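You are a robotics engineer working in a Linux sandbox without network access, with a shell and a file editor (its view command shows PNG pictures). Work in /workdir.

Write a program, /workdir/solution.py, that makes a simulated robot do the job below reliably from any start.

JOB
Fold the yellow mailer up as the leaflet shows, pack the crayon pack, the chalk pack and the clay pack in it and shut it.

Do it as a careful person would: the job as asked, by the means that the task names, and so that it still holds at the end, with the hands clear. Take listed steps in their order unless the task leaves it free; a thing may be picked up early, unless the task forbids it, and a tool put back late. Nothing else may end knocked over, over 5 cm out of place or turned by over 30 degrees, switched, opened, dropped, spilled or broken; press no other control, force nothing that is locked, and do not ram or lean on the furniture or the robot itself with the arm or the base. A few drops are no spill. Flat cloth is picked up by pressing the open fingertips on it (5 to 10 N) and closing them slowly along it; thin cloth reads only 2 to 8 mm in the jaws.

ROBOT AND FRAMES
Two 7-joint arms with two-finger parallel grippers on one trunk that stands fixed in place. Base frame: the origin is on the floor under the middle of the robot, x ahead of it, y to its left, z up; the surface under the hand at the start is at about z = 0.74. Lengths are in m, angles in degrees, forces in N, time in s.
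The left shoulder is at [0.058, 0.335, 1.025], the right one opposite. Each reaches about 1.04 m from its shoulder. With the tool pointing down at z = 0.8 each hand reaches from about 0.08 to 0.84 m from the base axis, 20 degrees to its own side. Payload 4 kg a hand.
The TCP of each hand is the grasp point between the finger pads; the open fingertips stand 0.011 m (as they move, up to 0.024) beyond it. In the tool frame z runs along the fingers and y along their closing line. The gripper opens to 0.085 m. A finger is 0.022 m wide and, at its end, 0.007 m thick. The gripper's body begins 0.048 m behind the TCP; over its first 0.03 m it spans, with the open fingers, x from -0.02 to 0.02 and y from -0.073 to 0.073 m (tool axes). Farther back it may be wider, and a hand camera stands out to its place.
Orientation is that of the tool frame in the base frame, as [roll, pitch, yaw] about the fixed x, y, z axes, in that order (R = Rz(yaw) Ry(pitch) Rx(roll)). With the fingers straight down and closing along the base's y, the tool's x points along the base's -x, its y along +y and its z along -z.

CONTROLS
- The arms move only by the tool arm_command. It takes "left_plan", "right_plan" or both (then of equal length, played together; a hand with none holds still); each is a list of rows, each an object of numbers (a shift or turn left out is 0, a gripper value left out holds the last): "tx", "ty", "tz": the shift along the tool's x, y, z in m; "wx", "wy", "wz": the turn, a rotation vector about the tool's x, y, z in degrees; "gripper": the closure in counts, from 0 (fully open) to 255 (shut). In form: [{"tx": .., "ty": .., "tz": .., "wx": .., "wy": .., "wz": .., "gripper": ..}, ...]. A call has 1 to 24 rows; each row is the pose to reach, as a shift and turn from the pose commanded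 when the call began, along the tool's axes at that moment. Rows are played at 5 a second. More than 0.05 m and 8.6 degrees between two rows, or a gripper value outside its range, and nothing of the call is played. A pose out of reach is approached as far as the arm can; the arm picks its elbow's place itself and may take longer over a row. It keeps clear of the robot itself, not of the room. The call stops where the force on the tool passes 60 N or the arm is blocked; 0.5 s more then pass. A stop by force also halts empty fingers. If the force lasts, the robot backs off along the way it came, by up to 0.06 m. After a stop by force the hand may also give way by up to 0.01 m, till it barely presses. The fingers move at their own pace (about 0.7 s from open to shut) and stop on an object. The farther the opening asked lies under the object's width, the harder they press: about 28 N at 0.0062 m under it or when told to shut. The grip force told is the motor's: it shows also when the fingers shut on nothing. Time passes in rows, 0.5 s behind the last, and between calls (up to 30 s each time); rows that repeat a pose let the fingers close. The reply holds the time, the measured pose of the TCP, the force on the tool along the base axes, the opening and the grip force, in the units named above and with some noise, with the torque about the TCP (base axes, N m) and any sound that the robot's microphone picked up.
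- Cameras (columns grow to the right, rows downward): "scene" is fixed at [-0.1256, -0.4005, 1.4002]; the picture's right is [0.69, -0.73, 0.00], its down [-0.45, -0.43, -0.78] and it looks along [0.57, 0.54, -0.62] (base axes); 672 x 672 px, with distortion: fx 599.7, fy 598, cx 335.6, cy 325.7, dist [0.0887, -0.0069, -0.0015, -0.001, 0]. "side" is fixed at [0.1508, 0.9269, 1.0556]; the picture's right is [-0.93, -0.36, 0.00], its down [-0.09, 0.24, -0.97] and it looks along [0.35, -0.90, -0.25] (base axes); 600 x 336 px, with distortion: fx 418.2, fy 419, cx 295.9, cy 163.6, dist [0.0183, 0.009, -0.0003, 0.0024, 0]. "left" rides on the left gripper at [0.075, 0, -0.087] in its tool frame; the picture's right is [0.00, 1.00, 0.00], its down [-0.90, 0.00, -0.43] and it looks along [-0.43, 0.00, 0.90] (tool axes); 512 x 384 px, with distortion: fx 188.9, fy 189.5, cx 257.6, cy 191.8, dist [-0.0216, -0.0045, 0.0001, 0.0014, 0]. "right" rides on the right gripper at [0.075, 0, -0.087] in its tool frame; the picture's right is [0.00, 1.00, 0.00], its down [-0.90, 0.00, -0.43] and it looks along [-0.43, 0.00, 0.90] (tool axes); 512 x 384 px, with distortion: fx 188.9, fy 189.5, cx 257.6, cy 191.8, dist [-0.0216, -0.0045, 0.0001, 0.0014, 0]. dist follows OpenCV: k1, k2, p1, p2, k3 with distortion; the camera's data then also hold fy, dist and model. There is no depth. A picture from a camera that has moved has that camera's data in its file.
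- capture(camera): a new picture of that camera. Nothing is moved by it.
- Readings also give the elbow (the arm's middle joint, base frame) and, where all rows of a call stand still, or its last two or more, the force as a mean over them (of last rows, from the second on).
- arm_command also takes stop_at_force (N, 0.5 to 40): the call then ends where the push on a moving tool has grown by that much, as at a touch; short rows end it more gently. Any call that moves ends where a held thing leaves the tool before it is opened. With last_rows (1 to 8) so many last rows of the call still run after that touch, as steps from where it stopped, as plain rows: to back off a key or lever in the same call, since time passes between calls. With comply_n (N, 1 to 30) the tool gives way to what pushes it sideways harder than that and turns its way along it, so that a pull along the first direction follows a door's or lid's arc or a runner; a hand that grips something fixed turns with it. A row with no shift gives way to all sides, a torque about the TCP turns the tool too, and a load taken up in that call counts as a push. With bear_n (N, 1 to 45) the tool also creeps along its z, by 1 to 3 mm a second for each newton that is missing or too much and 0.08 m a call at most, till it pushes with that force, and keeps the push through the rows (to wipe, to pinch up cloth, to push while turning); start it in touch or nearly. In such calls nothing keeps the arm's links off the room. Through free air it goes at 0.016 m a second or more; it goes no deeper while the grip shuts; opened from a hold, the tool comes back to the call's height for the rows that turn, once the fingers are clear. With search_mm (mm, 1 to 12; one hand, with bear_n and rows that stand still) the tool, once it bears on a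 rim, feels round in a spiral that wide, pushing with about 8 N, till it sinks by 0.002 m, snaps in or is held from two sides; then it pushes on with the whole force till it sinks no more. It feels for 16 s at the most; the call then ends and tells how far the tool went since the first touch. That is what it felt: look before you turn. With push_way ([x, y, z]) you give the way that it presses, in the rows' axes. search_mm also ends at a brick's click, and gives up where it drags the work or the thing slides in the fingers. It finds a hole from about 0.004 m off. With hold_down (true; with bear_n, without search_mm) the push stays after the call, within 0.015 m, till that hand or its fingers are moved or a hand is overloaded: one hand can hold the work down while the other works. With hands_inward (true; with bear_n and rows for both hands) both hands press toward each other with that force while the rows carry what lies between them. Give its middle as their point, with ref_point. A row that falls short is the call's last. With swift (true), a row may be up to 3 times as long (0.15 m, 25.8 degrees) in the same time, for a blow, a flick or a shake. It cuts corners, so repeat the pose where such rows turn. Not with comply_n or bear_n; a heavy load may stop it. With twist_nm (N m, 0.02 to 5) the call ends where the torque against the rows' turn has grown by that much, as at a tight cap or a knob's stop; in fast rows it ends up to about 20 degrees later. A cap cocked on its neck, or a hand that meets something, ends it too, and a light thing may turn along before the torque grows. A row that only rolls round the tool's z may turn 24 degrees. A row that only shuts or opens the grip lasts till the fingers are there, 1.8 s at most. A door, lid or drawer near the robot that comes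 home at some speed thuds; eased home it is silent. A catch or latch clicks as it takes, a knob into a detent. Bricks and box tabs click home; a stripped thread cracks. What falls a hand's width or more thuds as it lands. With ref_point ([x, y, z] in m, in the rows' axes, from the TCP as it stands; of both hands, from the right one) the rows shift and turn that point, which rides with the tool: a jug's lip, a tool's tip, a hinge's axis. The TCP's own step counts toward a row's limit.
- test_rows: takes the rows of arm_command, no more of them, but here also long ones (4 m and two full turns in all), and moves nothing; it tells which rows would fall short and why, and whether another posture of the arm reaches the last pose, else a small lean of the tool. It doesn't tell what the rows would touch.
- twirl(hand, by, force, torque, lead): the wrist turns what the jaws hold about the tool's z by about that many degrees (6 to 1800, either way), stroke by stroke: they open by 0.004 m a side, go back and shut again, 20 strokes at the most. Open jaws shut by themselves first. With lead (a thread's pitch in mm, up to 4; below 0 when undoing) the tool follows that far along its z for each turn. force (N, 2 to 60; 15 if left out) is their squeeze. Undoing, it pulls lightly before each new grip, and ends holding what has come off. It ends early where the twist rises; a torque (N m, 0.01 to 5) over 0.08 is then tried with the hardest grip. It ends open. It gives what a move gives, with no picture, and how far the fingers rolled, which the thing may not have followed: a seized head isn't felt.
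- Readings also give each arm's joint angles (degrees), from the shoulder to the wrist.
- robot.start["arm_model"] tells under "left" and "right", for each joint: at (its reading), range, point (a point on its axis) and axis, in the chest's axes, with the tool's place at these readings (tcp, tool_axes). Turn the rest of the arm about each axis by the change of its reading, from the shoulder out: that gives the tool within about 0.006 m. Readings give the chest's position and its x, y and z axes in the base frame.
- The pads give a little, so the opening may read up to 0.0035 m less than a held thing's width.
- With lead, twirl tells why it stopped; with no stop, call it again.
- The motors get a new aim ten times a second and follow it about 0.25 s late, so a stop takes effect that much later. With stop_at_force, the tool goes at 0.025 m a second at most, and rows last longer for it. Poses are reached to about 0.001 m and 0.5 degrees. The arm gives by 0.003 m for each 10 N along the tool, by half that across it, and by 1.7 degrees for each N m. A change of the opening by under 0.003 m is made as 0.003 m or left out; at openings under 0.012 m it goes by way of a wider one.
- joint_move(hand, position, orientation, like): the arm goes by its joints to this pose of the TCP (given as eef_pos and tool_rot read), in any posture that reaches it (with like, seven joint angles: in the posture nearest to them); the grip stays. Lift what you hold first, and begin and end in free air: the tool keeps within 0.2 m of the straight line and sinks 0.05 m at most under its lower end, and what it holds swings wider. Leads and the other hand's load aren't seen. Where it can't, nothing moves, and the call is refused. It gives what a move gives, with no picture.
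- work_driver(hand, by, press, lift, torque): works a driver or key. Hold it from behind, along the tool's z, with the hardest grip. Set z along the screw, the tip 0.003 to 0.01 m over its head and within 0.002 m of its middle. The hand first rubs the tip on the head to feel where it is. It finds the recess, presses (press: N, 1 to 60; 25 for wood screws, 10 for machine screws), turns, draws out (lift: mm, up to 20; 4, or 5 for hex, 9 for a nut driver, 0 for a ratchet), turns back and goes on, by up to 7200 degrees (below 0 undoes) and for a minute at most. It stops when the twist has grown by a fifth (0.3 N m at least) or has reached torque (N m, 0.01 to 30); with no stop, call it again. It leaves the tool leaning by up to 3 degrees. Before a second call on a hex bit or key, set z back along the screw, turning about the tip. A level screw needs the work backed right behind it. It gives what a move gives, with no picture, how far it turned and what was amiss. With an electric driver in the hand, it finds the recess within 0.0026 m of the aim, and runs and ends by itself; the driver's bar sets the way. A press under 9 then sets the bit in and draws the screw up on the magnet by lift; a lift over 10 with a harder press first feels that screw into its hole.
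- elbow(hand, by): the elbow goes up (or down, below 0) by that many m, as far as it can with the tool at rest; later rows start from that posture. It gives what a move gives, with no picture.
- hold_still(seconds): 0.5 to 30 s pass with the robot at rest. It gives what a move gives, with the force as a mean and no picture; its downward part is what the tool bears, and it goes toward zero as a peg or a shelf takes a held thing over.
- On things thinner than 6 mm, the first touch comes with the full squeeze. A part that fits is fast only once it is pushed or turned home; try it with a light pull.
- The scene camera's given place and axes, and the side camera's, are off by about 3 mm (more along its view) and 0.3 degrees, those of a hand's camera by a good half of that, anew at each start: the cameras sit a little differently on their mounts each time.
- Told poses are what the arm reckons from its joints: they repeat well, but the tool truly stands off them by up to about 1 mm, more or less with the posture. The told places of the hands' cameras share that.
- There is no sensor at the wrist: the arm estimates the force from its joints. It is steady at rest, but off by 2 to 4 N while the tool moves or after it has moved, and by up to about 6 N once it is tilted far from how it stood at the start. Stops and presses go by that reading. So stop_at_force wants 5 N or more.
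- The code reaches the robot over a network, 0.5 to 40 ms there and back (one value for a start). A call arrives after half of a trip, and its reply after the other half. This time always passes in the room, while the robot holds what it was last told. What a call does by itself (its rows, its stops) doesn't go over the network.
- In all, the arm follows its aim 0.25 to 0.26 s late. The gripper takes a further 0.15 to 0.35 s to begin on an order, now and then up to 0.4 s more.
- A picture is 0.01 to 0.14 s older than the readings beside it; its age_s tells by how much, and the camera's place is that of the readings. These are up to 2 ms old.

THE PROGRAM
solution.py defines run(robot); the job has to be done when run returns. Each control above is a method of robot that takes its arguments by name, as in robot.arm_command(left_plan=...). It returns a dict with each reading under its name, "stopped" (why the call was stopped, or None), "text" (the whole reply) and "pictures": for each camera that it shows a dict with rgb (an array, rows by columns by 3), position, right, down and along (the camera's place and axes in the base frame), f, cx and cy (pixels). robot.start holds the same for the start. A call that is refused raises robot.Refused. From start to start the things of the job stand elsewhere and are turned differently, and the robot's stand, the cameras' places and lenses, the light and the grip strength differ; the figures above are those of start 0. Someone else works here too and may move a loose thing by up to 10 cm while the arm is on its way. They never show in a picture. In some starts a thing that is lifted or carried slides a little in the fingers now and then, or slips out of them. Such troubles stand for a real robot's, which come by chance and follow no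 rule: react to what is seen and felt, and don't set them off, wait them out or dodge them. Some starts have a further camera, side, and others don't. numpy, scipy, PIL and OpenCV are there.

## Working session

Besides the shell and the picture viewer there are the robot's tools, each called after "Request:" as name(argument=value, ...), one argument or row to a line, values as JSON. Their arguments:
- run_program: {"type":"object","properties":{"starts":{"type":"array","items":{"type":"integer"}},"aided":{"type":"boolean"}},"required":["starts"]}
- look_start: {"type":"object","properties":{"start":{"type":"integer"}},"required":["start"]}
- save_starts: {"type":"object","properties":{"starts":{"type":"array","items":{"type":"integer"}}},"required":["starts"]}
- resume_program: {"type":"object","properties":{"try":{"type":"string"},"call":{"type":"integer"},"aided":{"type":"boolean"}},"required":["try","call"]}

Start 0 reads:
time: 0.0
left_eef_pos: [0.4829, 0.2494, 0.9965]
left_tool_rot: [180.0, 0.0, 180.0]
left_ft_force: [0.0, 0.0, 0.0]
left_ft_torque: [0.0, 0.0, 0.0]
left_opening: 0.0852
left_gripper_force: 0.1
left_joint angles: [-27.4, 30.8, -59.9, 91.1, 27.5, 74.2, 143.3]
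left_elbow: [0.243, 0.4352, 1.3891]
right_eef_pos: [0.4998, -0.2134, 1.0496]
right_tool_rot: [180.0, 0.0, -180.0]
right_ft_force: [0.0, 0.0, 0.0]
right_ft_torque: [0.0, 0.0, 0.0]
right_opening: 0.0852
right_gripper_force: 0.1
right_joint angles: [-16.3, 28.0, -50.4, 79.5, 21.4, 82.3, 146.4]
right_elbow: [0.243, -0.3909, 1.399]
chest position: [0.0, 0.0001, 1.0249]
chest axes: [[1.0, 0.0004, 0.0], [-0.0004, 1.0, 0.0], [0.0, 0.0, 1.0]]
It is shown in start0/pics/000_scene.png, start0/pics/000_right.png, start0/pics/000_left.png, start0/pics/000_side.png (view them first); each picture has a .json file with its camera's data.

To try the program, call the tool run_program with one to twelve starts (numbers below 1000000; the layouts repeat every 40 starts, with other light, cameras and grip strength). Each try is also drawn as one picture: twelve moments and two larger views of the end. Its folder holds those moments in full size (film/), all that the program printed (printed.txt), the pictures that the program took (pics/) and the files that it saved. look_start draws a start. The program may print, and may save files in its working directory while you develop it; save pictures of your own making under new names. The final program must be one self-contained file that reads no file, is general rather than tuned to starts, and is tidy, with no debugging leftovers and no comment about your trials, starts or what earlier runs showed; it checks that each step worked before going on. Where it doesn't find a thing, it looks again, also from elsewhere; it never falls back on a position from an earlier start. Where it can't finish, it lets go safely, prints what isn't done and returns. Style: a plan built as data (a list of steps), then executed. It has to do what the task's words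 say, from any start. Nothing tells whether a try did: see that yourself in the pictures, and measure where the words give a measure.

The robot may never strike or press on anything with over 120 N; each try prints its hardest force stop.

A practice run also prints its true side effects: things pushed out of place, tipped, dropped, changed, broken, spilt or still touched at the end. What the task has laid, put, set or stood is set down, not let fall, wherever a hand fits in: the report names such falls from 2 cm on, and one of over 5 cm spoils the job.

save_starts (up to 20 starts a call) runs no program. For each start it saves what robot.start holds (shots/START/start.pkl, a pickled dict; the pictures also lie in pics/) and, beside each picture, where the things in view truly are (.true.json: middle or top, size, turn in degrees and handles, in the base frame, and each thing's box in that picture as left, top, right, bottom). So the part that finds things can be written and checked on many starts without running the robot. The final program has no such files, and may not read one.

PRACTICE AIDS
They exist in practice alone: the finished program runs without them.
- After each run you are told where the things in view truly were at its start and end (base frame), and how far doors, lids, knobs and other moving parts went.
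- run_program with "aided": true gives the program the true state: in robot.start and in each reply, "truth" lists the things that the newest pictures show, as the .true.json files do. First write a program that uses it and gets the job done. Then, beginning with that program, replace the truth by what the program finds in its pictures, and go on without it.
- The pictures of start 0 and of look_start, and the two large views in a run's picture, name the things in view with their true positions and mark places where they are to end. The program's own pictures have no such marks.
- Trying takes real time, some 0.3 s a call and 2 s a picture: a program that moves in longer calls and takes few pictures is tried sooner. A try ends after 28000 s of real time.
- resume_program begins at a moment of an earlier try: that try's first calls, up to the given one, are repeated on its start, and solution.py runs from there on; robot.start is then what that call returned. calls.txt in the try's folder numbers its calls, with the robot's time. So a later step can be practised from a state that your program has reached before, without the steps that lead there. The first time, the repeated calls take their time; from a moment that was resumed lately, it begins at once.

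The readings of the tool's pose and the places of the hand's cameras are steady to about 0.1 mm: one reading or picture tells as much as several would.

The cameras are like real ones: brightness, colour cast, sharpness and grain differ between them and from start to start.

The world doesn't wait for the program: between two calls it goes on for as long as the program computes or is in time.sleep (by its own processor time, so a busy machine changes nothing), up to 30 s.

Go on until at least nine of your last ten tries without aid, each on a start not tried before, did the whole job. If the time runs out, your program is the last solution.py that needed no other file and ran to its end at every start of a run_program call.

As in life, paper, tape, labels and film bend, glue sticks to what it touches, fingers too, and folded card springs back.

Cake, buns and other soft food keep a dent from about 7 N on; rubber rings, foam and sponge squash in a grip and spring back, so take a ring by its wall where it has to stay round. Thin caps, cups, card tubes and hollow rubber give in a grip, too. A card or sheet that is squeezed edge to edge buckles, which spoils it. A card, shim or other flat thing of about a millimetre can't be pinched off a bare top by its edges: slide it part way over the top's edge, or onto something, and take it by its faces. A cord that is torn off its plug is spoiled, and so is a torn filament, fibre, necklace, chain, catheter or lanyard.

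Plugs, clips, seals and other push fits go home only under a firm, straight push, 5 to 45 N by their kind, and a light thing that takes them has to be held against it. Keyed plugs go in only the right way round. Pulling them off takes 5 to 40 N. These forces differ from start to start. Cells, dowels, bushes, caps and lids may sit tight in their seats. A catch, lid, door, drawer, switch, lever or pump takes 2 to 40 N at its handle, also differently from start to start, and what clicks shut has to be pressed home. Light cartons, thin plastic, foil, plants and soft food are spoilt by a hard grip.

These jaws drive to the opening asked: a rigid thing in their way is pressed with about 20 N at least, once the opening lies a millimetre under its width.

```bash
cd /workdir; ls -laR . | head -60; cat start0/pics/*.json; nproc; free -g; python3 -V
```

```text
.:
total 16
drwxr-xr-x  4 agent agent 4096 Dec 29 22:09 .
drwxr-xr-x 22 root  root  4096 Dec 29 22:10 ..
drwxr-xr-x  2 agent agent 4096 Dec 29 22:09 pics
drwxr-xr-x  3 agent agent 4096 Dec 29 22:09 start0

./pics:
total 8
drwxr-xr-x 2 agent agent 4096 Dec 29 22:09 .
drwxr-xr-x 4 agent agent 4096 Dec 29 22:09 ..

./start0:
total 12
drwxr-xr-x 3 agent agent 4096 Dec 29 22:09 .
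drwxr-xr-x 4 agent agent 4096 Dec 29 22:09 ..
drwxr-xr-x 2 agent agent 4096 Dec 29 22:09 pics

./start0/pics:
total 1632
drwxr-xr-x 2 agent agent   4096 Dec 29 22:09 .
drwxr-xr-x 3 agent agent   4096 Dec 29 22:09 ..
-rw-r--r-- 1 agent agent    273 Jan  1  1970 000_left.json
-rw-r--r-- 1 agent agent 303482 Jan  1  1970 000_left.png
-rw-r--r-- 1 agent agent    275 Jan  1  1970 000_right.json
-rw-r--r-- 1 agent agent 284385 Jan  1  1970 000_right.png
-rw-r--r-- 1 agent agent    277 Jan  1  1970 000_scene.json
-rw-r--r-- 1 agent agent 724724 Jan  1  1970 000_scene.png
-rw-r--r-- 1 agent agent    274 Jan  1  1970 000_side.json
-rw-r--r-- 1 agent agent 325931 Jan  1  1970 000_side.png
{"position": [0.4078, 0.2497, 1.0843], "right": [-0.001, 1.0, -0.0001], "down": [0.9028, 0.001, 0.4302], "along": [0.4302, 0.0003, -0.9028], "f": 188.9, "cx": 257.6, "cy": 191.8, "fy": 189.5, "dist": [-0.0216, -0.0045, 0.0001, 0.0014, 0], "model": "radial", "age_s": 0.117}{"position": [0.4248, -0.2138, 1.137], "right": [-0.0009, 1.0, -0.0001], "down": [0.9025, 0.0008, 0.4305], "along": [0.4305, 0.0003, -0.9025], "f": 188.9, "cx": 257.6, "cy": 191.8, "fy": 189.5, "dist": [-0.0216, -0.0045, 0.0001, 0.0014, 0], "model": "radial", "age_s": 0.105}{"position": [-0.1256, -0.4005, 1.4002], "right": [0.6854, -0.7282, 0.0], "down": [-0.4529, -0.4263, -0.783], "along": [0.5702, 0.5367, -0.622], "f": 599.7, "cx": 335.6, "cy": 325.7, "fy": 598.0, "dist": [0.0887, -0.0069, -0.0015, -0.001, 0], "model": "radial", "age_s": 0.118}{"position": [0.1508, 0.9269, 1.0556], "right": [-0.9311, -0.3649, 0.0], "down": [-0.093, 0.2373, -0.967], "along": [0.3528, -0.9003, -0.2548], "f": 418.2, "cx": 295.9, "cy": 163.6, "fy": 419.0, "dist": [0.0183, 0.009, -0.0003, 0.0024, 0], "model": "radial", "age_s": 0.101}2
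               total        used        free      shared  buff/cache   available
Mem:               3           0           3           0           0           3
Swap:              0           0           0
Python 3.13.15
```

View /workdir/start0/pics/000_scene.png

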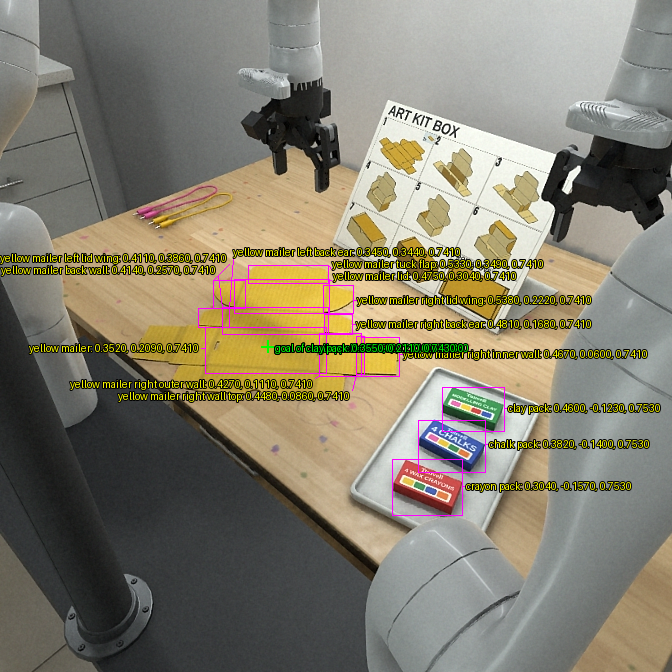

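View /workdir/start0/pics/000_right.png

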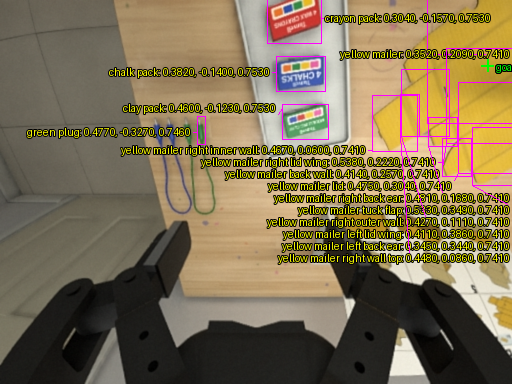

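View /workdir/start0/pics/000_left.png

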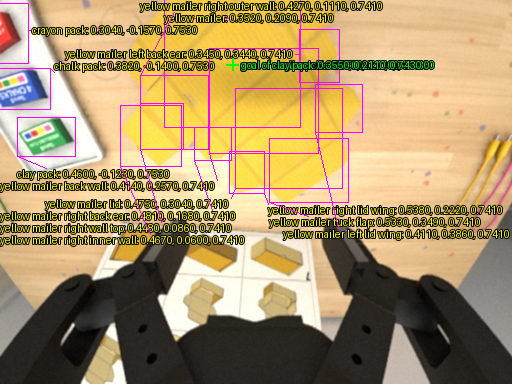

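View /workdir/start0/pics/000_side.png

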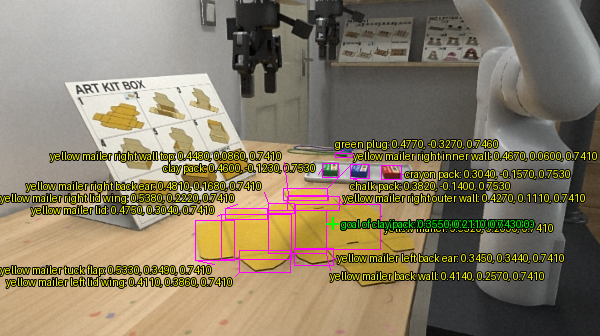

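Request:
save_starts(
  starts=[0,1,2,3,4,5,6,7,8,9,10,11,12,13,14,15,16,17,18,19],
)

```text
shots/0: start.pkl, pics/000_scene.true.json, pics/000_right.true.json, pics/000_left.true.json, pics/000_side.true.json
shots/1: start.pkl, pics/000_scene.true.json, pics/000_right.true.json, pics/000_left.true.json, pics/000_side.true.json
shots/2: start.pkl, pics/000_scene.true.json, pics/000_right.true.json, pics/000_left.true.json, pics/000_side.true.json
shots/3: start.pkl, pics/000_scene.true.json, pics/000_right.true.json, pics/000_left.true.json, pics/000_side.true.json
shots/4: start.pkl, pics/000_scene.true.json, pics/000_right.true.json, pics/000_left.true.json, pics/000_side.true.json
shots/5: start.pkl, pics/000_scene.true.json, pics/000_right.true.json, pics/000_left.true.json, pics/000_side.true.json
shots/6: start.pkl, pics/000_scene.true.json, pics/000_right.true.json, pics/000_left.true.json, pics/000_side.true.json
shots/7: start.pkl, pics/000_scene.true.json, pics/000_right.true.json, pics/000_left.true.json, pics/000_side.true.json
shots/8: start.pkl, pics/000_scene.true.json, pics/000_right.true.json, pics/000_left.true.json, pics/000_side.true.json
shots/9: start.pkl, pics/000_scene.true.json, pics/000_right.true.json, pics/000_left.true.json, pics/000_side.true.json
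shots/10: start.pkl, pics/000_scene.true.json, pics/000_right.true.json, pics/000_left.true.json, pics/000_side.true.json
shots/11: start.pkl, pics/000_scene.true.json, pics/000_right.true.json, pics/000_left.true.json, pics/000_side.true.json
shots/12: start.pkl, pics/000_scene.true.json, pics/000_right.true.json, pics/000_left.true.json, pics/000_side.true.json
shots/13: start.pkl, pics/000_scene.true.json, pics/000_right.true.json, pics/000_left.true.json, pics/000_side.true.json
shots/14: start.pkl, pics/000_scene.true.json, pics/000_right.true.json, pics/000_left.true.json, pics/000_side.true.json
shots/15: start.pkl, pics/000_scene.true.json, pics/000_right.true.json, pics/000_left.true.json, pics/000_side.true.json
shots/16: start.pkl, pics/000_scene.true.json, pics/000_right.true.json, pics/000_left.true.json, pics/000_side.true.json
shots/17: start.pkl, pics/000_scene.true.json, pics/000_right.true.json, pics/000_left.true.json, pics/000_side.true.json
shots/18: start.pkl, pics/000_scene.true.json, pics/000_right.true.json, pics/000_left.true.json, pics/000_side.true.json
shots/19: start.pkl, pics/000_scene.true.json, pics/000_right.true.json, pics/000_left.true.json, pics/000_side.true.json
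```

```bash
cd /workdir; ls shots/0 shots/0/pics; cat shots/0/pics/000_scene.true.json; echo; cat shots/0/pics/000_left.true.json; python3 -c "
import pickle
d=pickle.load(open('shots/0/start.pkl','rb'))
for k,v in d.items():
    if k!='pictures': print(k, ':', v)
for k,v in d['pictures'].items(): print(k, {a:(b if a!='rgb' else b.shape) for a,b in v.items()})
"; pip list 2>/dev/null
```

```text
shots/0:
pics
start.pkl

shots/0/pics:
000_left.json
000_left.png
000_left.true.json
000_right.json
000_right.png
000_right.true.json
000_scene.json
000_scene.png
000_scene.true.json
000_side.json
000_side.png
000_side.true.json
{"time_s": 0.0, "things": [{"name": "yellow mailer", "centre": [0.352, 0.209, 0.741], "size": [0.186, 0.098, 0.003], "yaw": -52.0, "tilt": 0, "foot_top_z": [0.74, 0.743], "box": [205, 327, 326, 373]}, {"name": "crayon pack", "centre": [0.304, -0.157, 0.753], "size": [0.078, 0.042, 0.017], "yaw": -74.0, "tilt": 0, "foot_top_z": [0.745, 0.762], "box": [392, 459, 462, 515]}, {"name": "yellow mailer inside", "top": [0.355, 0.211, 0.743], "size": [0.142, 0.071], "yaw": -52.0}, {"name": "chalk pack", "centre": [0.382, -0.14, 0.753], "size": [0.078, 0.042, 0.017], "yaw": -83.0, "tilt": 0, "foot_top_z": [0.745, 0.762], "box": [418, 420, 485, 472]}, {"name": "clay pack", "centre": [0.46, -0.123, 0.753], "size": [0.078, 0.042, 0.017], "yaw": -75.0, "tilt": 0, "foot_top_z": [0.745, 0.762], "box": [442, 387, 504, 431]}, {"name": "yellow mailer lid", "centre": [0.475, 0.304, 0.741], "moves": "turns", "axis": [0.61, -0.79, 0.0], "pivot": [0.437, 0.275, 0.741], "now": -0.0, "shut_open": [90.0, 0.0], "box": [234, 279, 329, 313]}, {"name": "yellow mailer right lid wing", "centre": [0.538, 0.222, 0.741], "handles": [[0.558, 0.212, 0.741]], "moves": "turns", "axis": [-0.79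, -0.61, 0.0], "pivot": [0.524, 0.238, 0.741], "now": 0.0, "shut_open": [90.0, 0.0], "box": [323, 285, 353, 313]}, {"name": "yellow mailer back wall", "centre": [0.414, 0.257, 0.741], "moves": "turns", "axis": [0.61, -0.79, 0.0], "pivot": [0.391, 0.239, 0.741], "now": -0.0, "shut_open": [90.0, 0.0], "box": [222, 307, 328, 334]}, {"name": "yellow mailer right back ear", "centre": [0.481, 0.168, 0.741], "handles": [[0.488, 0.153, 0.741]], "moves": "turns", "axis": [-0.79, -0.61, 0.0], "pivot": [0.47, 0.186, 0.741], "now": 0.0, "shut_open": [90.0, 0.0], "box": [324, 314, 352, 334]}, {"name": "yellow mailer tuck flap", "centre": [0.533, 0.349, 0.741], "handles": [[0.547, 0.36, 0.741]], "moves": "turns", "axis": [0.61, -0.79, 0.0], "pivot": [0.512, 0.333, 0.741], "now": -0.0, "shut_open": [90.0, 0.0], "box": [248, 265, 328, 283]}, {"name": "yellow mailer right outer wall", "centre": [0.427, 0.111, 0.741], "moves": "turns", "axis": [-0.79, -0.61, 0.0], "pivot": [0.409, 0.135, 0.741], "now": -0.0, "shut_open": [90.0, 0.0], "box": [319, 333, 361, 376]}, {"name": "yellow mailer left lid wing", "centre": [0.411, 0.386, 0.741], "handles": [[0.406, 0.408, 0.741]], "moves": "turns", "axis": [0.79, 0.61, 0.0], "pivot": [0.423, 0.368, 0.741], "now": 0.0, "shut_open": [90.0, 0.0], "box": [213, 280, 245, 308]}, {"name": "yellow mailer left back ear", "centre": [0.345, 0.344, 0.741], "handles": [[0.332, 0.354, 0.741]], "moves": "turns", "axis": [0.79, 0.61, 0.0], "pivot": [0.359, 0.328, 0.741], "now": 0.0, "shut_open": [90.0, 0.0], "box": [198, 308, 229, 327]}, {"name": "yellow mailer right wall top", "centre": [0.448, 0.086, 0.741], "moves": "turns", "axis": [-0.79, -0.61, 0.0], "pivot": [0.445, 0.088, 0.741], "now": -0.0, "shut_open": [90.0, 0.0], "box": [356, 336, 364, 374]}, {"name":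 "yellow mailer right inner wall", "centre": [0.467, 0.06, 0.741], "handles": [[0.48, 0.043, 0.741]], "moves": "turns", "axis": [-0.79, -0.61, 0.0], "pivot": [0.45, 0.083, 0.741], "now": -0.0, "shut_open": [90.0, 0.0], "box": [361, 337, 399, 376]}, {"name": "green plug", "centre": [0.477, -0.327, 0.746], "size": [0.012, 0.012, 0.052], "yaw": -90.0, "tilt": 90, "foot_top_z": [0.74, 0.752]}]}
{"time_s": 0.0, "things": [{"name": "yellow mailer", "centre": [0.352, 0.209, 0.741], "size": [0.186, 0.098, 0.003], "yaw": -52.0, "tilt": 0, "foot_top_z": [0.74, 0.743], "box": [164, -22, 300, 127]}, {"name": "crayon pack", "centre": [0.304, -0.157, 0.753], "size": [0.078, 0.042, 0.017], "yaw": -74.0, "tilt": 0, "foot_top_z": [0.745, 0.762], "box": [-18, 3, 28, 63]}, {"name": "yellow mailer inside", "top": [0.355, 0.211, 0.743], "size": [0.142, 0.071], "yaw": -52.0}, {"name": "chalk pack", "centre": [0.382, -0.14, 0.753], "size": [0.078, 0.042, 0.017], "yaw": -83.0, "tilt": 0, "foot_top_z": [0.745, 0.762], "box": [-13, 68, 50, 109]}, {"name": "clay pack", "centre": [0.46, -0.123, 0.753], "size": [0.078, 0.042, 0.017], "yaw": -75.0, "tilt": 0, "foot_top_z": [0.745, 0.762], "box": [17, 117, 75, 156]}, {"name": "yellow mailer lid", "centre": [0.475, 0.304, 0.741], "moves": "turns", "axis": [0.61, -0.79, 0.0], "pivot": [0.437, 0.275, 0.741], "now": -0.0, "shut_open": [90.0, 0.0], "box": [235, 88, 342, 188]}, {"name": "yellow mailer right lid wing", "centre": [0.538, 0.222, 0.741], "handles": [[0.558, 0.212, 0.741]], "moves": "turns", "axis": [-0.79, -0.61, 0.0], "pivot": [0.524, 0.238, 0.741], "now": 0.0, "shut_open": [90.0, 0.0], "box": [229, 151, 264, 193]}, {"name": "yellow mailer back wall", "centre": [0.414, 0.257, 0.741], "moves": "turns", "axis": [0.61, -0.79, 0.0], "pivot": [0.391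, 0.239, 0.741], "now": -0.0, "shut_open": [90.0, 0.0], "box": [209, 48, 318, 153]}, {"name": "yellow mailer right back ear", "centre": [0.481, 0.168, 0.741], "handles": [[0.488, 0.153, 0.741]], "moves": "turns", "axis": [-0.79, -0.61, 0.0], "pivot": [0.47, 0.186, 0.741], "now": 0.0, "shut_open": [90.0, 0.0], "box": [194, 127, 231, 160]}, {"name": "yellow mailer tuck flap", "centre": [0.533, 0.349, 0.741], "handles": [[0.547, 0.36, 0.741]], "moves": "turns", "axis": [0.61, -0.79, 0.0], "pivot": [0.512, 0.333, 0.741], "now": -0.0, "shut_open": [90.0, 0.0], "box": [269, 138, 348, 202]}, {"name": "yellow mailer right outer wall", "centre": [0.427, 0.111, 0.741], "moves": "turns", "axis": [-0.79, -0.61, 0.0], "pivot": [0.409, 0.135, 0.741], "now": -0.0, "shut_open": [90.0, 0.0], "box": [140, 75, 208, 149]}, {"name": "yellow mailer left lid wing", "centre": [0.411, 0.386, 0.741], "handles": [[0.406, 0.408, 0.741]], "moves": "turns", "axis": [0.79, 0.61, 0.0], "pivot": [0.423, 0.368, 0.741], "now": 0.0, "shut_open": [90.0, 0.0], "box": [315, 84, 362, 132]}, {"name": "yellow mailer left back ear", "centre": [0.345, 0.344, 0.741], "handles": [[0.332, 0.354, 0.741]], "moves": "turns", "axis": [0.79, 0.61, 0.0], "pivot": [0.359, 0.328, 0.741], "now": 0.0, "shut_open": [90.0, 0.0], "box": [299, 29, 339, 82]}, {"name": "yellow mailer right wall top", "centre": [0.448, 0.086, 0.741], "moves": "turns", "axis": [-0.79, -0.61, 0.0], "pivot": [0.445, 0.088, 0.741], "now": -0.0, "shut_open": [90.0, 0.0], "box": [140, 103, 183, 149]}, {"name": "yellow mailer right inner wall", "centre": [0.467, 0.06, 0.741], "handles": [[0.48, 0.043, 0.741]], "moves": "turns", "axis": [-0.79, -0.61, 0.0], "pivot": [0.45, 0.083, 0.741], "now": -0.0, "shut_open": [90.0, 0.0], "box": [120, 105, 181, 166]}, {"name":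 "green plug", "centre": [0.477, -0.327, 0.746], "size": [0.012, 0.012, 0.052], "yaw": -90.0, "tilt": 90, "foot_top_z": [0.74, 0.752]}]}stopped : None
text : time: 0.0
left_eef_pos: [0.4829, 0.2494, 0.9965]
left_tool_rot: [180.0, 0.0, 180.0]
left_ft_force: [0.0, 0.0, 0.0]
left_ft_torque: [0.0, 0.0, 0.0]
left_opening: 0.0852
left_gripper_force: 0.1
left_joint angles: [-27.4, 30.8, -59.9, 91.1, 27.5, 74.2, 143.3]
left_elbow: [0.243, 0.4352, 1.3891]
right_eef_pos: [0.4998, -0.2134, 1.0496]
right_tool_rot: [180.0, 0.0, -180.0]
right_ft_force: [0.0, 0.0, 0.0]
right_ft_torque: [0.0, 0.0, 0.0]
right_opening: 0.0852
right_gripper_force: 0.1
right_joint angles: [-16.3, 28.0, -50.4, 79.5, 21.4, 82.3, 146.4]
right_elbow: [0.243, -0.3909, 1.399]
chest position: [0.0, 0.0001, 1.0249]
chest axes: [[1.0, 0.0004, 0.0], [-0.0004, 1.0, 0.0], [0.0, 0.0, 1.0]]
time : 0.0
left_eef_pos : [0.4829, 0.2494, 0.9965]
left_tool_rot : [180.0, 0.0, 180.0]
left_ft_force : [0.0, 0.0, 0.0]
left_ft_torque : [0.0, 0.0, 0.0]
left_opening : 0.0852
left_gripper_force : 0.1
left_joint angles : [-27.4, 30.8, -59.9, 91.1, 27.5, 74.2, 143.3]
left_elbow : [0.243, 0.4352, 1.3891]
right_eef_pos : [0.4998, -0.2134, 1.0496]
right_tool_rot : [180.0, 0.0, -180.0]
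right_ft_force : [0.0, 0.0, 0.0]
right_ft_torque : [0.0, 0.0, 0.0]
right_opening : 0.0852
right_gripper_force : 0.1
right_joint angles : [-16.3, 28.0, -50.4, 79.5, 21.4, 82.3, 146.4]
right_elbow : [0.243, -0.3909, 1.399]
chest position : [0.0, 0.0001, 1.0249]
chest axes : [[1.0, 0.0004, 0.0], [-0.0004, 1.0, 0.0], [0.0, 0.0, 1.0]]
arm_model : {'left': {'at': [-27.43, 30.82, -59.92, 91.1, 27.47, 74.16, 143.33], 'range': [[-175.0, 175.0], [-126.0, 126.0], [-175.0, 175.0], [2.0, 145.0], [-175.0, 175.0], [-117.0, 117.0], [-175.0, 175.0]], 'point': [[0.06, 0.33, -0.1284], [0.0575, 0.3348, 0.0], [0.1502, 0.3901, 0.1807], [0.2432, 0.4347, 0.3642], [0.4013, 0.31, 0.3101], [0.483, 0.249, 0.2811], [0.4829, 0.249, 0.1137]], 'axis': [[0.0, 0.0, -1.0], [-0.4607, 0.8876, 0.0], [0.4547, 0.236, 0.8588], [0.4287, 0.7872, -0.4433], [0.7718, -0.5742, -0.2732], [0.597, 0.8022, 0.0005], [0.0001, 0.0006, -1.0]], 'slides': [False, False, False, False, False, False, False], 'tcp': [0.4829, 0.2491, -0.0284], 'tool_axes': [[-1.0, -0.0002, -0.0001], [-0.0002, 1.0, 0.0006], [0.0001, 0.0006, -1.0]]}, 'right': {'at': [-16.3, 27.99, -50.43, 79.51, 21.39, 82.31, 146.4], 'range': [[-175.0, 175.0], [-126.0, 126.0], [-175.0, 175.0], [2.0, 145.0], [-175.0, 175.0], [-117.0, 117.0], [-175.0, 175.0]], 'point': [[0.06, -0.33, -0.1284], [0.0585, -0.3352, 0.0], [0.1515, -0.369, 0.1858], [0.2432, -0.3916, 0.3738], [0.4123, -0.2722, 0.3484], [0.4996, -0.2139, 0.3343], [0.4996, -0.2137, 0.1668]], 'axis': [[0.0, 0.0, 1.0], [0.2806, 0.9598, 0.0], [-0.4505, 0.1317, -0.883], [-0.4746, 0.8024, 0.3618], [-0.8256, -0.5483, 0.1331], [-0.5532, 0.833, 0.0003], [-0.0003, -0.0006, 1.0]], 'slides': [False, False, False, False, False, False, False], 'tcp': [0.4996, -0.2136, 0.0248], 'tool_axes': [[-1.0, 0.0003, -0.0003], [0.0003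, 1.0, 0.0006], [0.0003, 0.0006, -1.0]]}}
scene {'position': array([-0.1256, -0.4005,  1.4002]), 'right': array([ 0.6854, -0.7282,  0.    ]), 'down': array([-0.4529, -0.4263, -0.783 ]), 'along': array([ 0.5702,  0.5367, -0.622 ]), 'f': 599.7, 'cx': 335.6, 'cy': 325.7, 'fy': 598.0, 'dist': array([ 0.0887, -0.0069, -0.0015, -0.001 ,  0.    ]), 'model': 'radial', 'age_s': 0.118, 'rgb': (672, 672, 3)}
right {'position': array([ 0.4248, -0.2138,  1.137 ]), 'right': array([-9.e-04,  1.e+00, -1.e-04]), 'down': array([9.025e-01, 8.000e-04, 4.305e-01]), 'along': array([ 4.305e-01,  3.000e-04, -9.025e-01]), 'f': 188.9, 'cx': 257.6, 'cy': 191.8, 'fy': 189.5, 'dist': array([-0.0216, -0.0045,  0.0001,  0.0014,  0.    ]), 'model': 'radial', 'age_s': 0.105, 'rgb': (384, 512, 3)}
left {'position': array([0.4078, 0.2497, 1.0843]), 'right': array([-1.e-03,  1.e+00, -1.e-04]), 'down': array([0.9028, 0.001 , 0.4302]), 'along': array([ 4.302e-01,  3.000e-04, -9.028e-01]), 'f': 188.9, 'cx': 257.6, 'cy': 191.8, 'fy': 189.5, 'dist': array([-0.0216, -0.0045,  0.0001,  0.0014,  0.    ]), 'model': 'radial', 'age_s': 0.117, 'rgb': (384, 512, 3)}
side {'position': array([0.1508, 0.9269, 1.0556]), 'right': array([-0.9311, -0.3649,  0.    ]), 'down': array([-0.093 ,  0.2373, -0.967 ]), 'along': array([ 0.3528, -0.9003, -0.2548]), 'f': 418.2, 'cx': 295.9, 'cy': 163.6, 'fy': 419.0, 'dist': array([ 0.0183,  0.009 , -0.0003,  0.0024,  0.    ]), 'model': 'radial', 'age_s': 0.101, 'rgb': (336, 600, 3)}
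```

Request:
save_starts(
  starts=[20,21,22,23,24,25,26,27,28,29,30,31,32,33,34,35,36,37,38,39],
)

```text
shots/20: start.pkl, pics/000_scene.true.json, pics/000_right.true.json, pics/000_left.true.json, pics/000_side.true.json
shots/21: start.pkl, pics/000_scene.true.json, pics/000_right.true.json, pics/000_left.true.json, pics/000_side.true.json
shots/22: start.pkl, pics/000_scene.true.json, pics/000_right.true.json, pics/000_left.true.json, pics/000_side.true.json
shots/23: start.pkl, pics/000_scene.true.json, pics/000_right.true.json, pics/000_left.true.json, pics/000_side.true.json
shots/24: start.pkl, pics/000_scene.true.json, pics/000_right.true.json, pics/000_left.true.json, pics/000_side.true.json
shots/25: start.pkl, pics/000_scene.true.json, pics/000_right.true.json, pics/000_left.true.json, pics/000_side.true.json
shots/26: start.pkl, pics/000_scene.true.json, pics/000_right.true.json, pics/000_left.true.json, pics/000_side.true.json
shots/27: start.pkl, pics/000_scene.true.json, pics/000_right.true.json, pics/000_left.true.json, pics/000_side.true.json
shots/28: start.pkl, pics/000_scene.true.json, pics/000_right.true.json, pics/000_left.true.json, pics/000_side.true.json
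shots/29: start.pkl, pics/000_scene.true.json, pics/000_right.true.json, pics/000_left.true.json, pics/000_side.true.json
shots/30: start.pkl, pics/000_scene.true.json, pics/000_right.true.json, pics/000_left.true.json, pics/000_side.true.json
shots/31: start.pkl, pics/000_scene.true.json, pics/000_right.true.json, pics/000_left.true.json, pics/000_side.true.json
shots/32: start.pkl, pics/000_scene.true.json, pics/000_right.true.json, pics/000_left.true.json, pics/000_side.true.json
shots/33: start.pkl, pics/000_scene.true.json, pics/000_right.true.json, pics/000_left.true.json, pics/000_side.true.json
shots/34: start.pkl, pics/000_scene.true.json, pics/000_right.true.json, pics/000_left.true.json, pics/000_side.true.json
shots/35: start.pkl, pics/000_scene.true.json, pics/000_right.true.json, pics/000_left.true.json, pics/000_side.true.json
shots/36: start.pkl, pics/000_scene.true.json, pics/000_right.true.json, pics/000_left.true.json, pics/000_side.true.json
shots/37: start.pkl, pics/000_scene.true.json, pics/000_right.true.json, pics/000_left.true.json, pics/000_side.true.json
shots/38: start.pkl, pics/000_scene.true.json, pics/000_right.true.json, pics/000_left.true.json, pics/000_side.true.json
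shots/39: start.pkl, pics/000_scene.true.json, pics/000_right.true.json, pics/000_left.true.json, pics/000_side.true.json
```

```bash
cd /workdir; mkdir -p v tools; python3 -c "
import pickle, json, numpy as np
from PIL import Image
d=pickle.load(open('shots/0/start.pkl','rb'))
im=Image.fromarray(d['pictures']['scene']['rgb'])
im.crop((320,90,570,340)).resize((1250,1250),Image.LANCZOS).save('v/leaf.png')
im.crop((120,230,420,430)).resize((1200,800),Image.LANCZOS).save('v/blank.png')
for s in range(40):
    T={}
    for c in ['scene','left','right','side']:
        try:
            for t in json.load(open(f'shots/{s}/pics/000_{c}.true.json'))['things']: T[t['name']]=t
        except Exception as e: pass
    d=pickle.load(open(f'shots/{s}/start.pkl','rb'))
    m=T['yellow mailer']
    lid=T.get('yellow mailer lid',{})
    print(s, m['centre'], m['size'], m['yaw'], 'lid', lid.get('centre'), [ (T[k]['centre'][:2],T[k]['yaw'],T[k]['size']) if k=='crayon pack' else (T[k]['centre'][:2],T[k]['yaw']) for k in ['crayon pack','chalk pack','clay pack'] if k in T], list(d['pictures']))
"; python3 -m pip list 2>/dev/null; python3 -c "import cv2, scipy, numpy; print(cv2.__version__, scipy.__version__, numpy.__version__)"; python3 -c "import matplotlib"; python3 -c "import mujoco"
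```

```text
0 [0.352, 0.209, 0.741] [0.186, 0.098, 0.003] -52.0 lid [0.475, 0.304, 0.741] [([0.304, -0.157], -74.0, [0.078, 0.042, 0.017]), ([0.382, -0.14], -83.0), ([0.46, -0.123], -75.0)] ['scene', 'right', 'left', 'side']
1 [0.352, 0.212, 0.741] [0.186, 0.098, 0.003] -79.0 lid [0.505, 0.242, 0.741] [([0.312, -0.167], -78.0, [0.078, 0.042, 0.017]), ([0.391, -0.155], -87.0), ([0.47, -0.144], -79.0)] ['scene', 'right', 'left', 'side']
2 [0.329, 0.181, 0.741] [0.186, 0.098, 0.003] -101.0 lid [0.481, 0.15, 0.741] [([0.31, -0.171], -71.0, [0.078, 0.042, 0.017]), ([0.387, -0.151], -80.0), ([0.465, -0.131], -72.0)] ['scene', 'right', 'left', 'side']
3 [0.324, 0.184, 0.741] [0.186, 0.098, 0.003] -85.0 lid [0.479, 0.197, 0.741] [([0.308, -0.169], -67.0, [0.078, 0.042, 0.017]), ([0.383, -0.143], -76.0), ([0.459, -0.117], -68.0)] ['scene', 'right', 'left', 'side']
4 [0.351, 0.32, 0.741] [0.186, 0.098, 0.003] -83.0 lid [0.505, 0.34, 0.741] [([0.348, -0.045], -80.0, [0.078, 0.042, 0.017]), ([0.428, -0.037], -89.0), ([0.507, -0.029], -81.0)] ['scene', 'right', 'left', 'side']
5 [0.426, 0.06, 0.741] [0.186, 0.098, 0.003] -112.0 lid [0.57, 0.002, 0.741] [([0.413, -0.281], -74.0, [0.078, 0.042, 0.017]), ([0.492, -0.264], -83.0), ([0.57, -0.247], -75.0)] ['scene', 'right', 'left', 'side']
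6 [0.347, 0.157, 0.741] [0.186, 0.098, 0.003] -104.0 lid [0.498, 0.12, 0.741] [([0.358, -0.146], -78.0, [0.078, 0.042, 0.017]), ([0.438, -0.135], -87.0), ([0.517, -0.123], -79.0)] ['scene', 'right', 'left', 'side']
7 [0.344, 0.183, 0.741] [0.186, 0.098, 0.003] -56.0 lid [0.473, 0.27, 0.741] [([0.287, -0.154], -90.0, [0.078, 0.042, 0.017]), ([0.367, -0.159], -99.0), ([0.447, -0.164], -91.0)] ['scene', 'right', 'left', 'side']
8 [0.336, 0.179, 0.741] [0.186, 0.098, 0.003] -120.0 lid [0.471, 0.102, 0.741] [([0.299, -0.171], -73.0, [0.078, 0.042, 0.017]), ([0.377, -0.154], -82.0), ([0.455, -0.136], -74.0)] ['scene', 'right', 'left', 'side']
9 [0.391, 0.214, 0.741] [0.186, 0.098, 0.003] -124.0 lid [0.52, 0.128, 0.741] [([0.373, -0.167], -78.0, [0.078, 0.042, 0.017]), ([0.453, -0.155], -87.0), ([0.532, -0.144], -79.0)] ['scene', 'right', 'left', 'side']
10 [0.401, 0.163, 0.741] [0.186, 0.098, 0.003] -117.0 lid [0.54, 0.093, 0.741] [([0.406, -0.168], -82.0, [0.078, 0.042, 0.017]), ([0.486, -0.163], -91.0), ([0.566, -0.158], -83.0)] ['scene', 'right', 'left', 'side']
11 [0.4, 0.11, 0.741] [0.186, 0.098, 0.003] -116.0 lid [0.54, 0.043, 0.741] [([0.414, -0.206], -94.0, [0.078, 0.042, 0.017]), ([0.493, -0.217], -103.0), ([0.572, -0.229], -95.0)] ['scene', 'right', 'left', 'side']
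12 [0.315, 0.249, 0.741] [0.186, 0.098, 0.003] -67.0 lid [0.458, 0.31, 0.741] [([0.317, -0.128], -75.0, [0.078, 0.042, 0.017]), ([0.395, -0.112], -84.0), ([0.474, -0.097], -76.0)] ['scene', 'right', 'left', 'side']
13 [0.412, 0.083, 0.741] [0.186, 0.098, 0.003] -73.0 lid [0.561, 0.128, 0.741] [([0.406, -0.277], -77.0, [0.078, 0.042, 0.017]), ([0.485, -0.265], -86.0), ([0.564, -0.252], -78.0)] ['scene', 'right', 'left', 'side']
14 [0.358, 0.163, 0.741] [0.186, 0.098, 0.003] -75.0 lid [0.508, 0.202, 0.741] [([0.372, -0.209], -78.0, [0.078, 0.042, 0.017]), ([0.451, -0.197], -87.0), ([0.53, -0.185], -79.0)] ['scene', 'right', 'left', 'side']
15 [0.361, 0.084, 0.741] [0.186, 0.098, 0.003] -110.0 lid [0.508, 0.031, 0.741] [([0.344, -0.243], -82.0, [0.078, 0.042, 0.017]), ([0.424, -0.238], -91.0), ([0.504, -0.233], -83.0)] ['scene', 'right', 'left', 'side']
16 [0.382, 0.182, 0.741] [0.186, 0.098, 0.003] -110.0 lid [0.528, 0.129, 0.741] [([0.425, -0.146], -77.0, [0.078, 0.042, 0.017]), ([0.504, -0.134], -86.0), ([0.583, -0.122], -78.0)] ['scene', 'right', 'left', 'side']
17 [0.403, 0.196, 0.741] [0.186, 0.098, 0.003] -77.0 lid [0.554, 0.232, 0.741] [([0.424, -0.139], -97.0, [0.078, 0.042, 0.017]), ([0.503, -0.154], -106.0), ([0.581, -0.169], -98.0)] ['scene', 'right', 'left', 'side']
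18 [0.383, 0.179, 0.741] [0.186, 0.098, 0.003] -66.0 lid [0.525, 0.242, 0.741] [([0.338, -0.211], -80.0, [0.078, 0.042, 0.017]), ([0.417, -0.203], -89.0), ([0.497, -0.195], -81.0)] ['scene', 'right', 'left', 'side']
19 [0.371, 0.165, 0.741] [0.186, 0.098, 0.003] -75.0 lid [0.52, 0.206, 0.741] [([0.342, -0.138], -94.0, [0.078, 0.042, 0.017]), ([0.421, -0.149], -103.0), ([0.5, -0.161], -95.0)] ['scene', 'right', 'left', 'side']
20 [0.314, 0.201, 0.741] [0.186, 0.098, 0.003] -69.0 lid [0.459, 0.258, 0.741] [([0.298, -0.111], -82.0, [0.078, 0.042, 0.017]), ([0.378, -0.104], -91.0), ([0.458, -0.098], -83.0)] ['scene', 'right', 'left', 'side']
21 [0.352, 0.188, 0.741] [0.186, 0.098, 0.003] -73.0 lid [0.501, 0.233, 0.741] [([0.359, -0.193], -65.0, [0.078, 0.042, 0.017]), ([0.433, -0.164], -74.0), ([0.508, -0.136], -66.0)] ['scene', 'right', 'left', 'side']
22 [0.34, 0.169, 0.741] [0.186, 0.098, 0.003] -105.0 lid [0.49, 0.128, 0.741] [([0.317, -0.165], -71.0, [0.078, 0.042, 0.017]), ([0.395, -0.144], -80.0), ([0.472, -0.123], -72.0)] ['scene', 'right', 'left', 'side']
23 [0.41, 0.211, 0.741] [0.186, 0.098, 0.003] -84.0 lid [0.565, 0.226, 0.741] [([0.393, -0.105], -77.0, [0.078, 0.042, 0.017]), ([0.473, -0.093], -86.0), ([0.552, -0.081], -78.0)] ['scene', 'right', 'left', 'side']
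24 [0.354, 0.209, 0.741] [0.186, 0.098, 0.003] -93.0 lid [0.509, 0.202, 0.741] [([0.304, -0.146], -96.0, [0.078, 0.042, 0.017]), ([0.382, -0.16], -105.0), ([0.461, -0.173], -97.0)] ['scene', 'right', 'left', 'side']
25 [0.327, 0.125, 0.741] [0.186, 0.098, 0.003] -73.0 lid [0.475, 0.171, 0.741] [([0.321, -0.289], -65.0, [0.078, 0.042, 0.017]), ([0.395, -0.261], -74.0), ([0.47, -0.233], -66.0)] ['scene', 'right', 'left', 'side']
26 [0.348, 0.149, 0.741] [0.186, 0.098, 0.003] -90.0 lid [0.503, 0.148, 0.741] [([0.288, -0.15], -91.0, [0.078, 0.042, 0.017]), ([0.368, -0.158], -100.0), ([0.448, -0.165], -92.0)] ['scene', 'right', 'left', 'side']
27 [0.314, 0.275, 0.741] [0.186, 0.098, 0.003] -122.0 lid None [([0.47, -0.099], 101.0, [0.078, 0.042, 0.017]), ([0.391, -0.11], 92.0), ([0.312, -0.12], 100.0)] ['scene', 'right', 'left', 'side']
28 [0.506, 0.163, 0.741] [0.186, 0.098, 0.003] -110.0 lid None [([0.517, -0.156], -82.0, [0.078, 0.042, 0.017]), ([0.597, -0.151], -91.0), ([0.677, -0.145], -83.0)] ['scene', 'right', 'left', 'side']
29 [0.352, 0.211, 0.741] [0.186, 0.098, 0.003] -81.0 lid [0.506, 0.235, 0.741] [([0.293, -0.175], -77.0, [0.078, 0.042, 0.017]), ([0.372, -0.162], -86.0), ([0.451, -0.149], -78.0)] ['scene', 'right', 'left', 'side']
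30 [0.394, 0.307, 0.741] [0.186, 0.098, 0.003] -85.0 lid [0.549, 0.321, 0.741] [([0.368, -0.059], -92.0, [0.078, 0.042, 0.017]), ([0.447, -0.068], -101.0), ([0.527, -0.077], -93.0)] ['scene', 'right', 'left', 'side']
31 [0.429, 0.171, 0.741] [0.186, 0.098, 0.003] -114.0 lid None [([0.615, -0.183], 95.0, [0.078, 0.042, 0.017]), ([0.535, -0.185], 86.0), ([0.455, -0.186], 94.0)] ['scene', 'right', 'left', 'side']
32 [0.321, 0.157, 0.741] [0.186, 0.098, 0.003] -91.0 lid [0.476, 0.155, 0.741] [([0.309, -0.165], -81.0, [0.078, 0.042, 0.017]), ([0.389, -0.158], -90.0), ([0.469, -0.151], -82.0)] ['scene', 'right', 'left', 'side']
33 [0.404, 0.208, 0.741] [0.186, 0.098, 0.003] -114.0 lid [0.547, 0.145, 0.741] [([0.39, -0.147], -90.0, [0.078, 0.042, 0.017]), ([0.47, -0.152], -99.0), ([0.549, -0.158], -91.0)] ['scene', 'right', 'left', 'side']
34 [0.352, 0.158, 0.741] [0.186, 0.098, 0.003] -92.0 lid [0.507, 0.152, 0.741] [([0.34, -0.212], -85.0, [0.078, 0.042, 0.017]), ([0.42, -0.211], -94.0), ([0.5, -0.21], -86.0)] ['scene', 'right', 'left', 'side']
35 [0.312, 0.171, 0.741] [0.186, 0.098, 0.003] -78.0 lid [0.464, 0.203, 0.741] [([0.298, -0.136], -95.0, [0.078, 0.042, 0.017]), ([0.378, -0.148], -104.0), ([0.457, -0.16], -96.0)] ['scene', 'right', 'left', 'side']
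36 [0.319, 0.264, 0.741] [0.186, 0.098, 0.003] -72.0 lid [0.467, 0.311, 0.741] [([0.296, -0.095], -90.0, [0.078, 0.042, 0.017]), ([0.376, -0.1], -99.0), ([0.455, -0.105], -91.0)] ['scene', 'right', 'left', 'side']
37 [0.333, 0.204, 0.741] [0.186, 0.098, 0.003] -78.0 lid [0.485, 0.235, 0.741] [([0.323, -0.182], -81.0, [0.078, 0.042, 0.017]), ([0.402, -0.175], -90.0), ([0.482, -0.168], -82.0)] ['scene', 'right', 'left', 'side']
38 [0.398, 0.18, 0.741] [0.186, 0.098, 0.003] -84.0 lid [0.552, 0.196, 0.741] [([0.356, -0.203], -79.0, [0.078, 0.042, 0.017]), ([0.435, -0.193], -88.0), ([0.515, -0.184], -80.0)] ['scene', 'right', 'left', 'side']
39 [0.339, 0.141, 0.741] [0.186, 0.098, 0.003] -103.0 lid None [([0.4, -0.099], -97.0, [0.078, 0.042, 0.017]), ([0.479, -0.115], -106.0), ([0.557, -0.131], -98.0)] ['scene', 'right', 'left', 'side']
4.12.0 1.16.1 2.3.5Traceback (most recent call last):
  File "<string>", line 1, in <module>
    import matplotlib
ModuleNotFoundError: No module named 'matplotlib'
```

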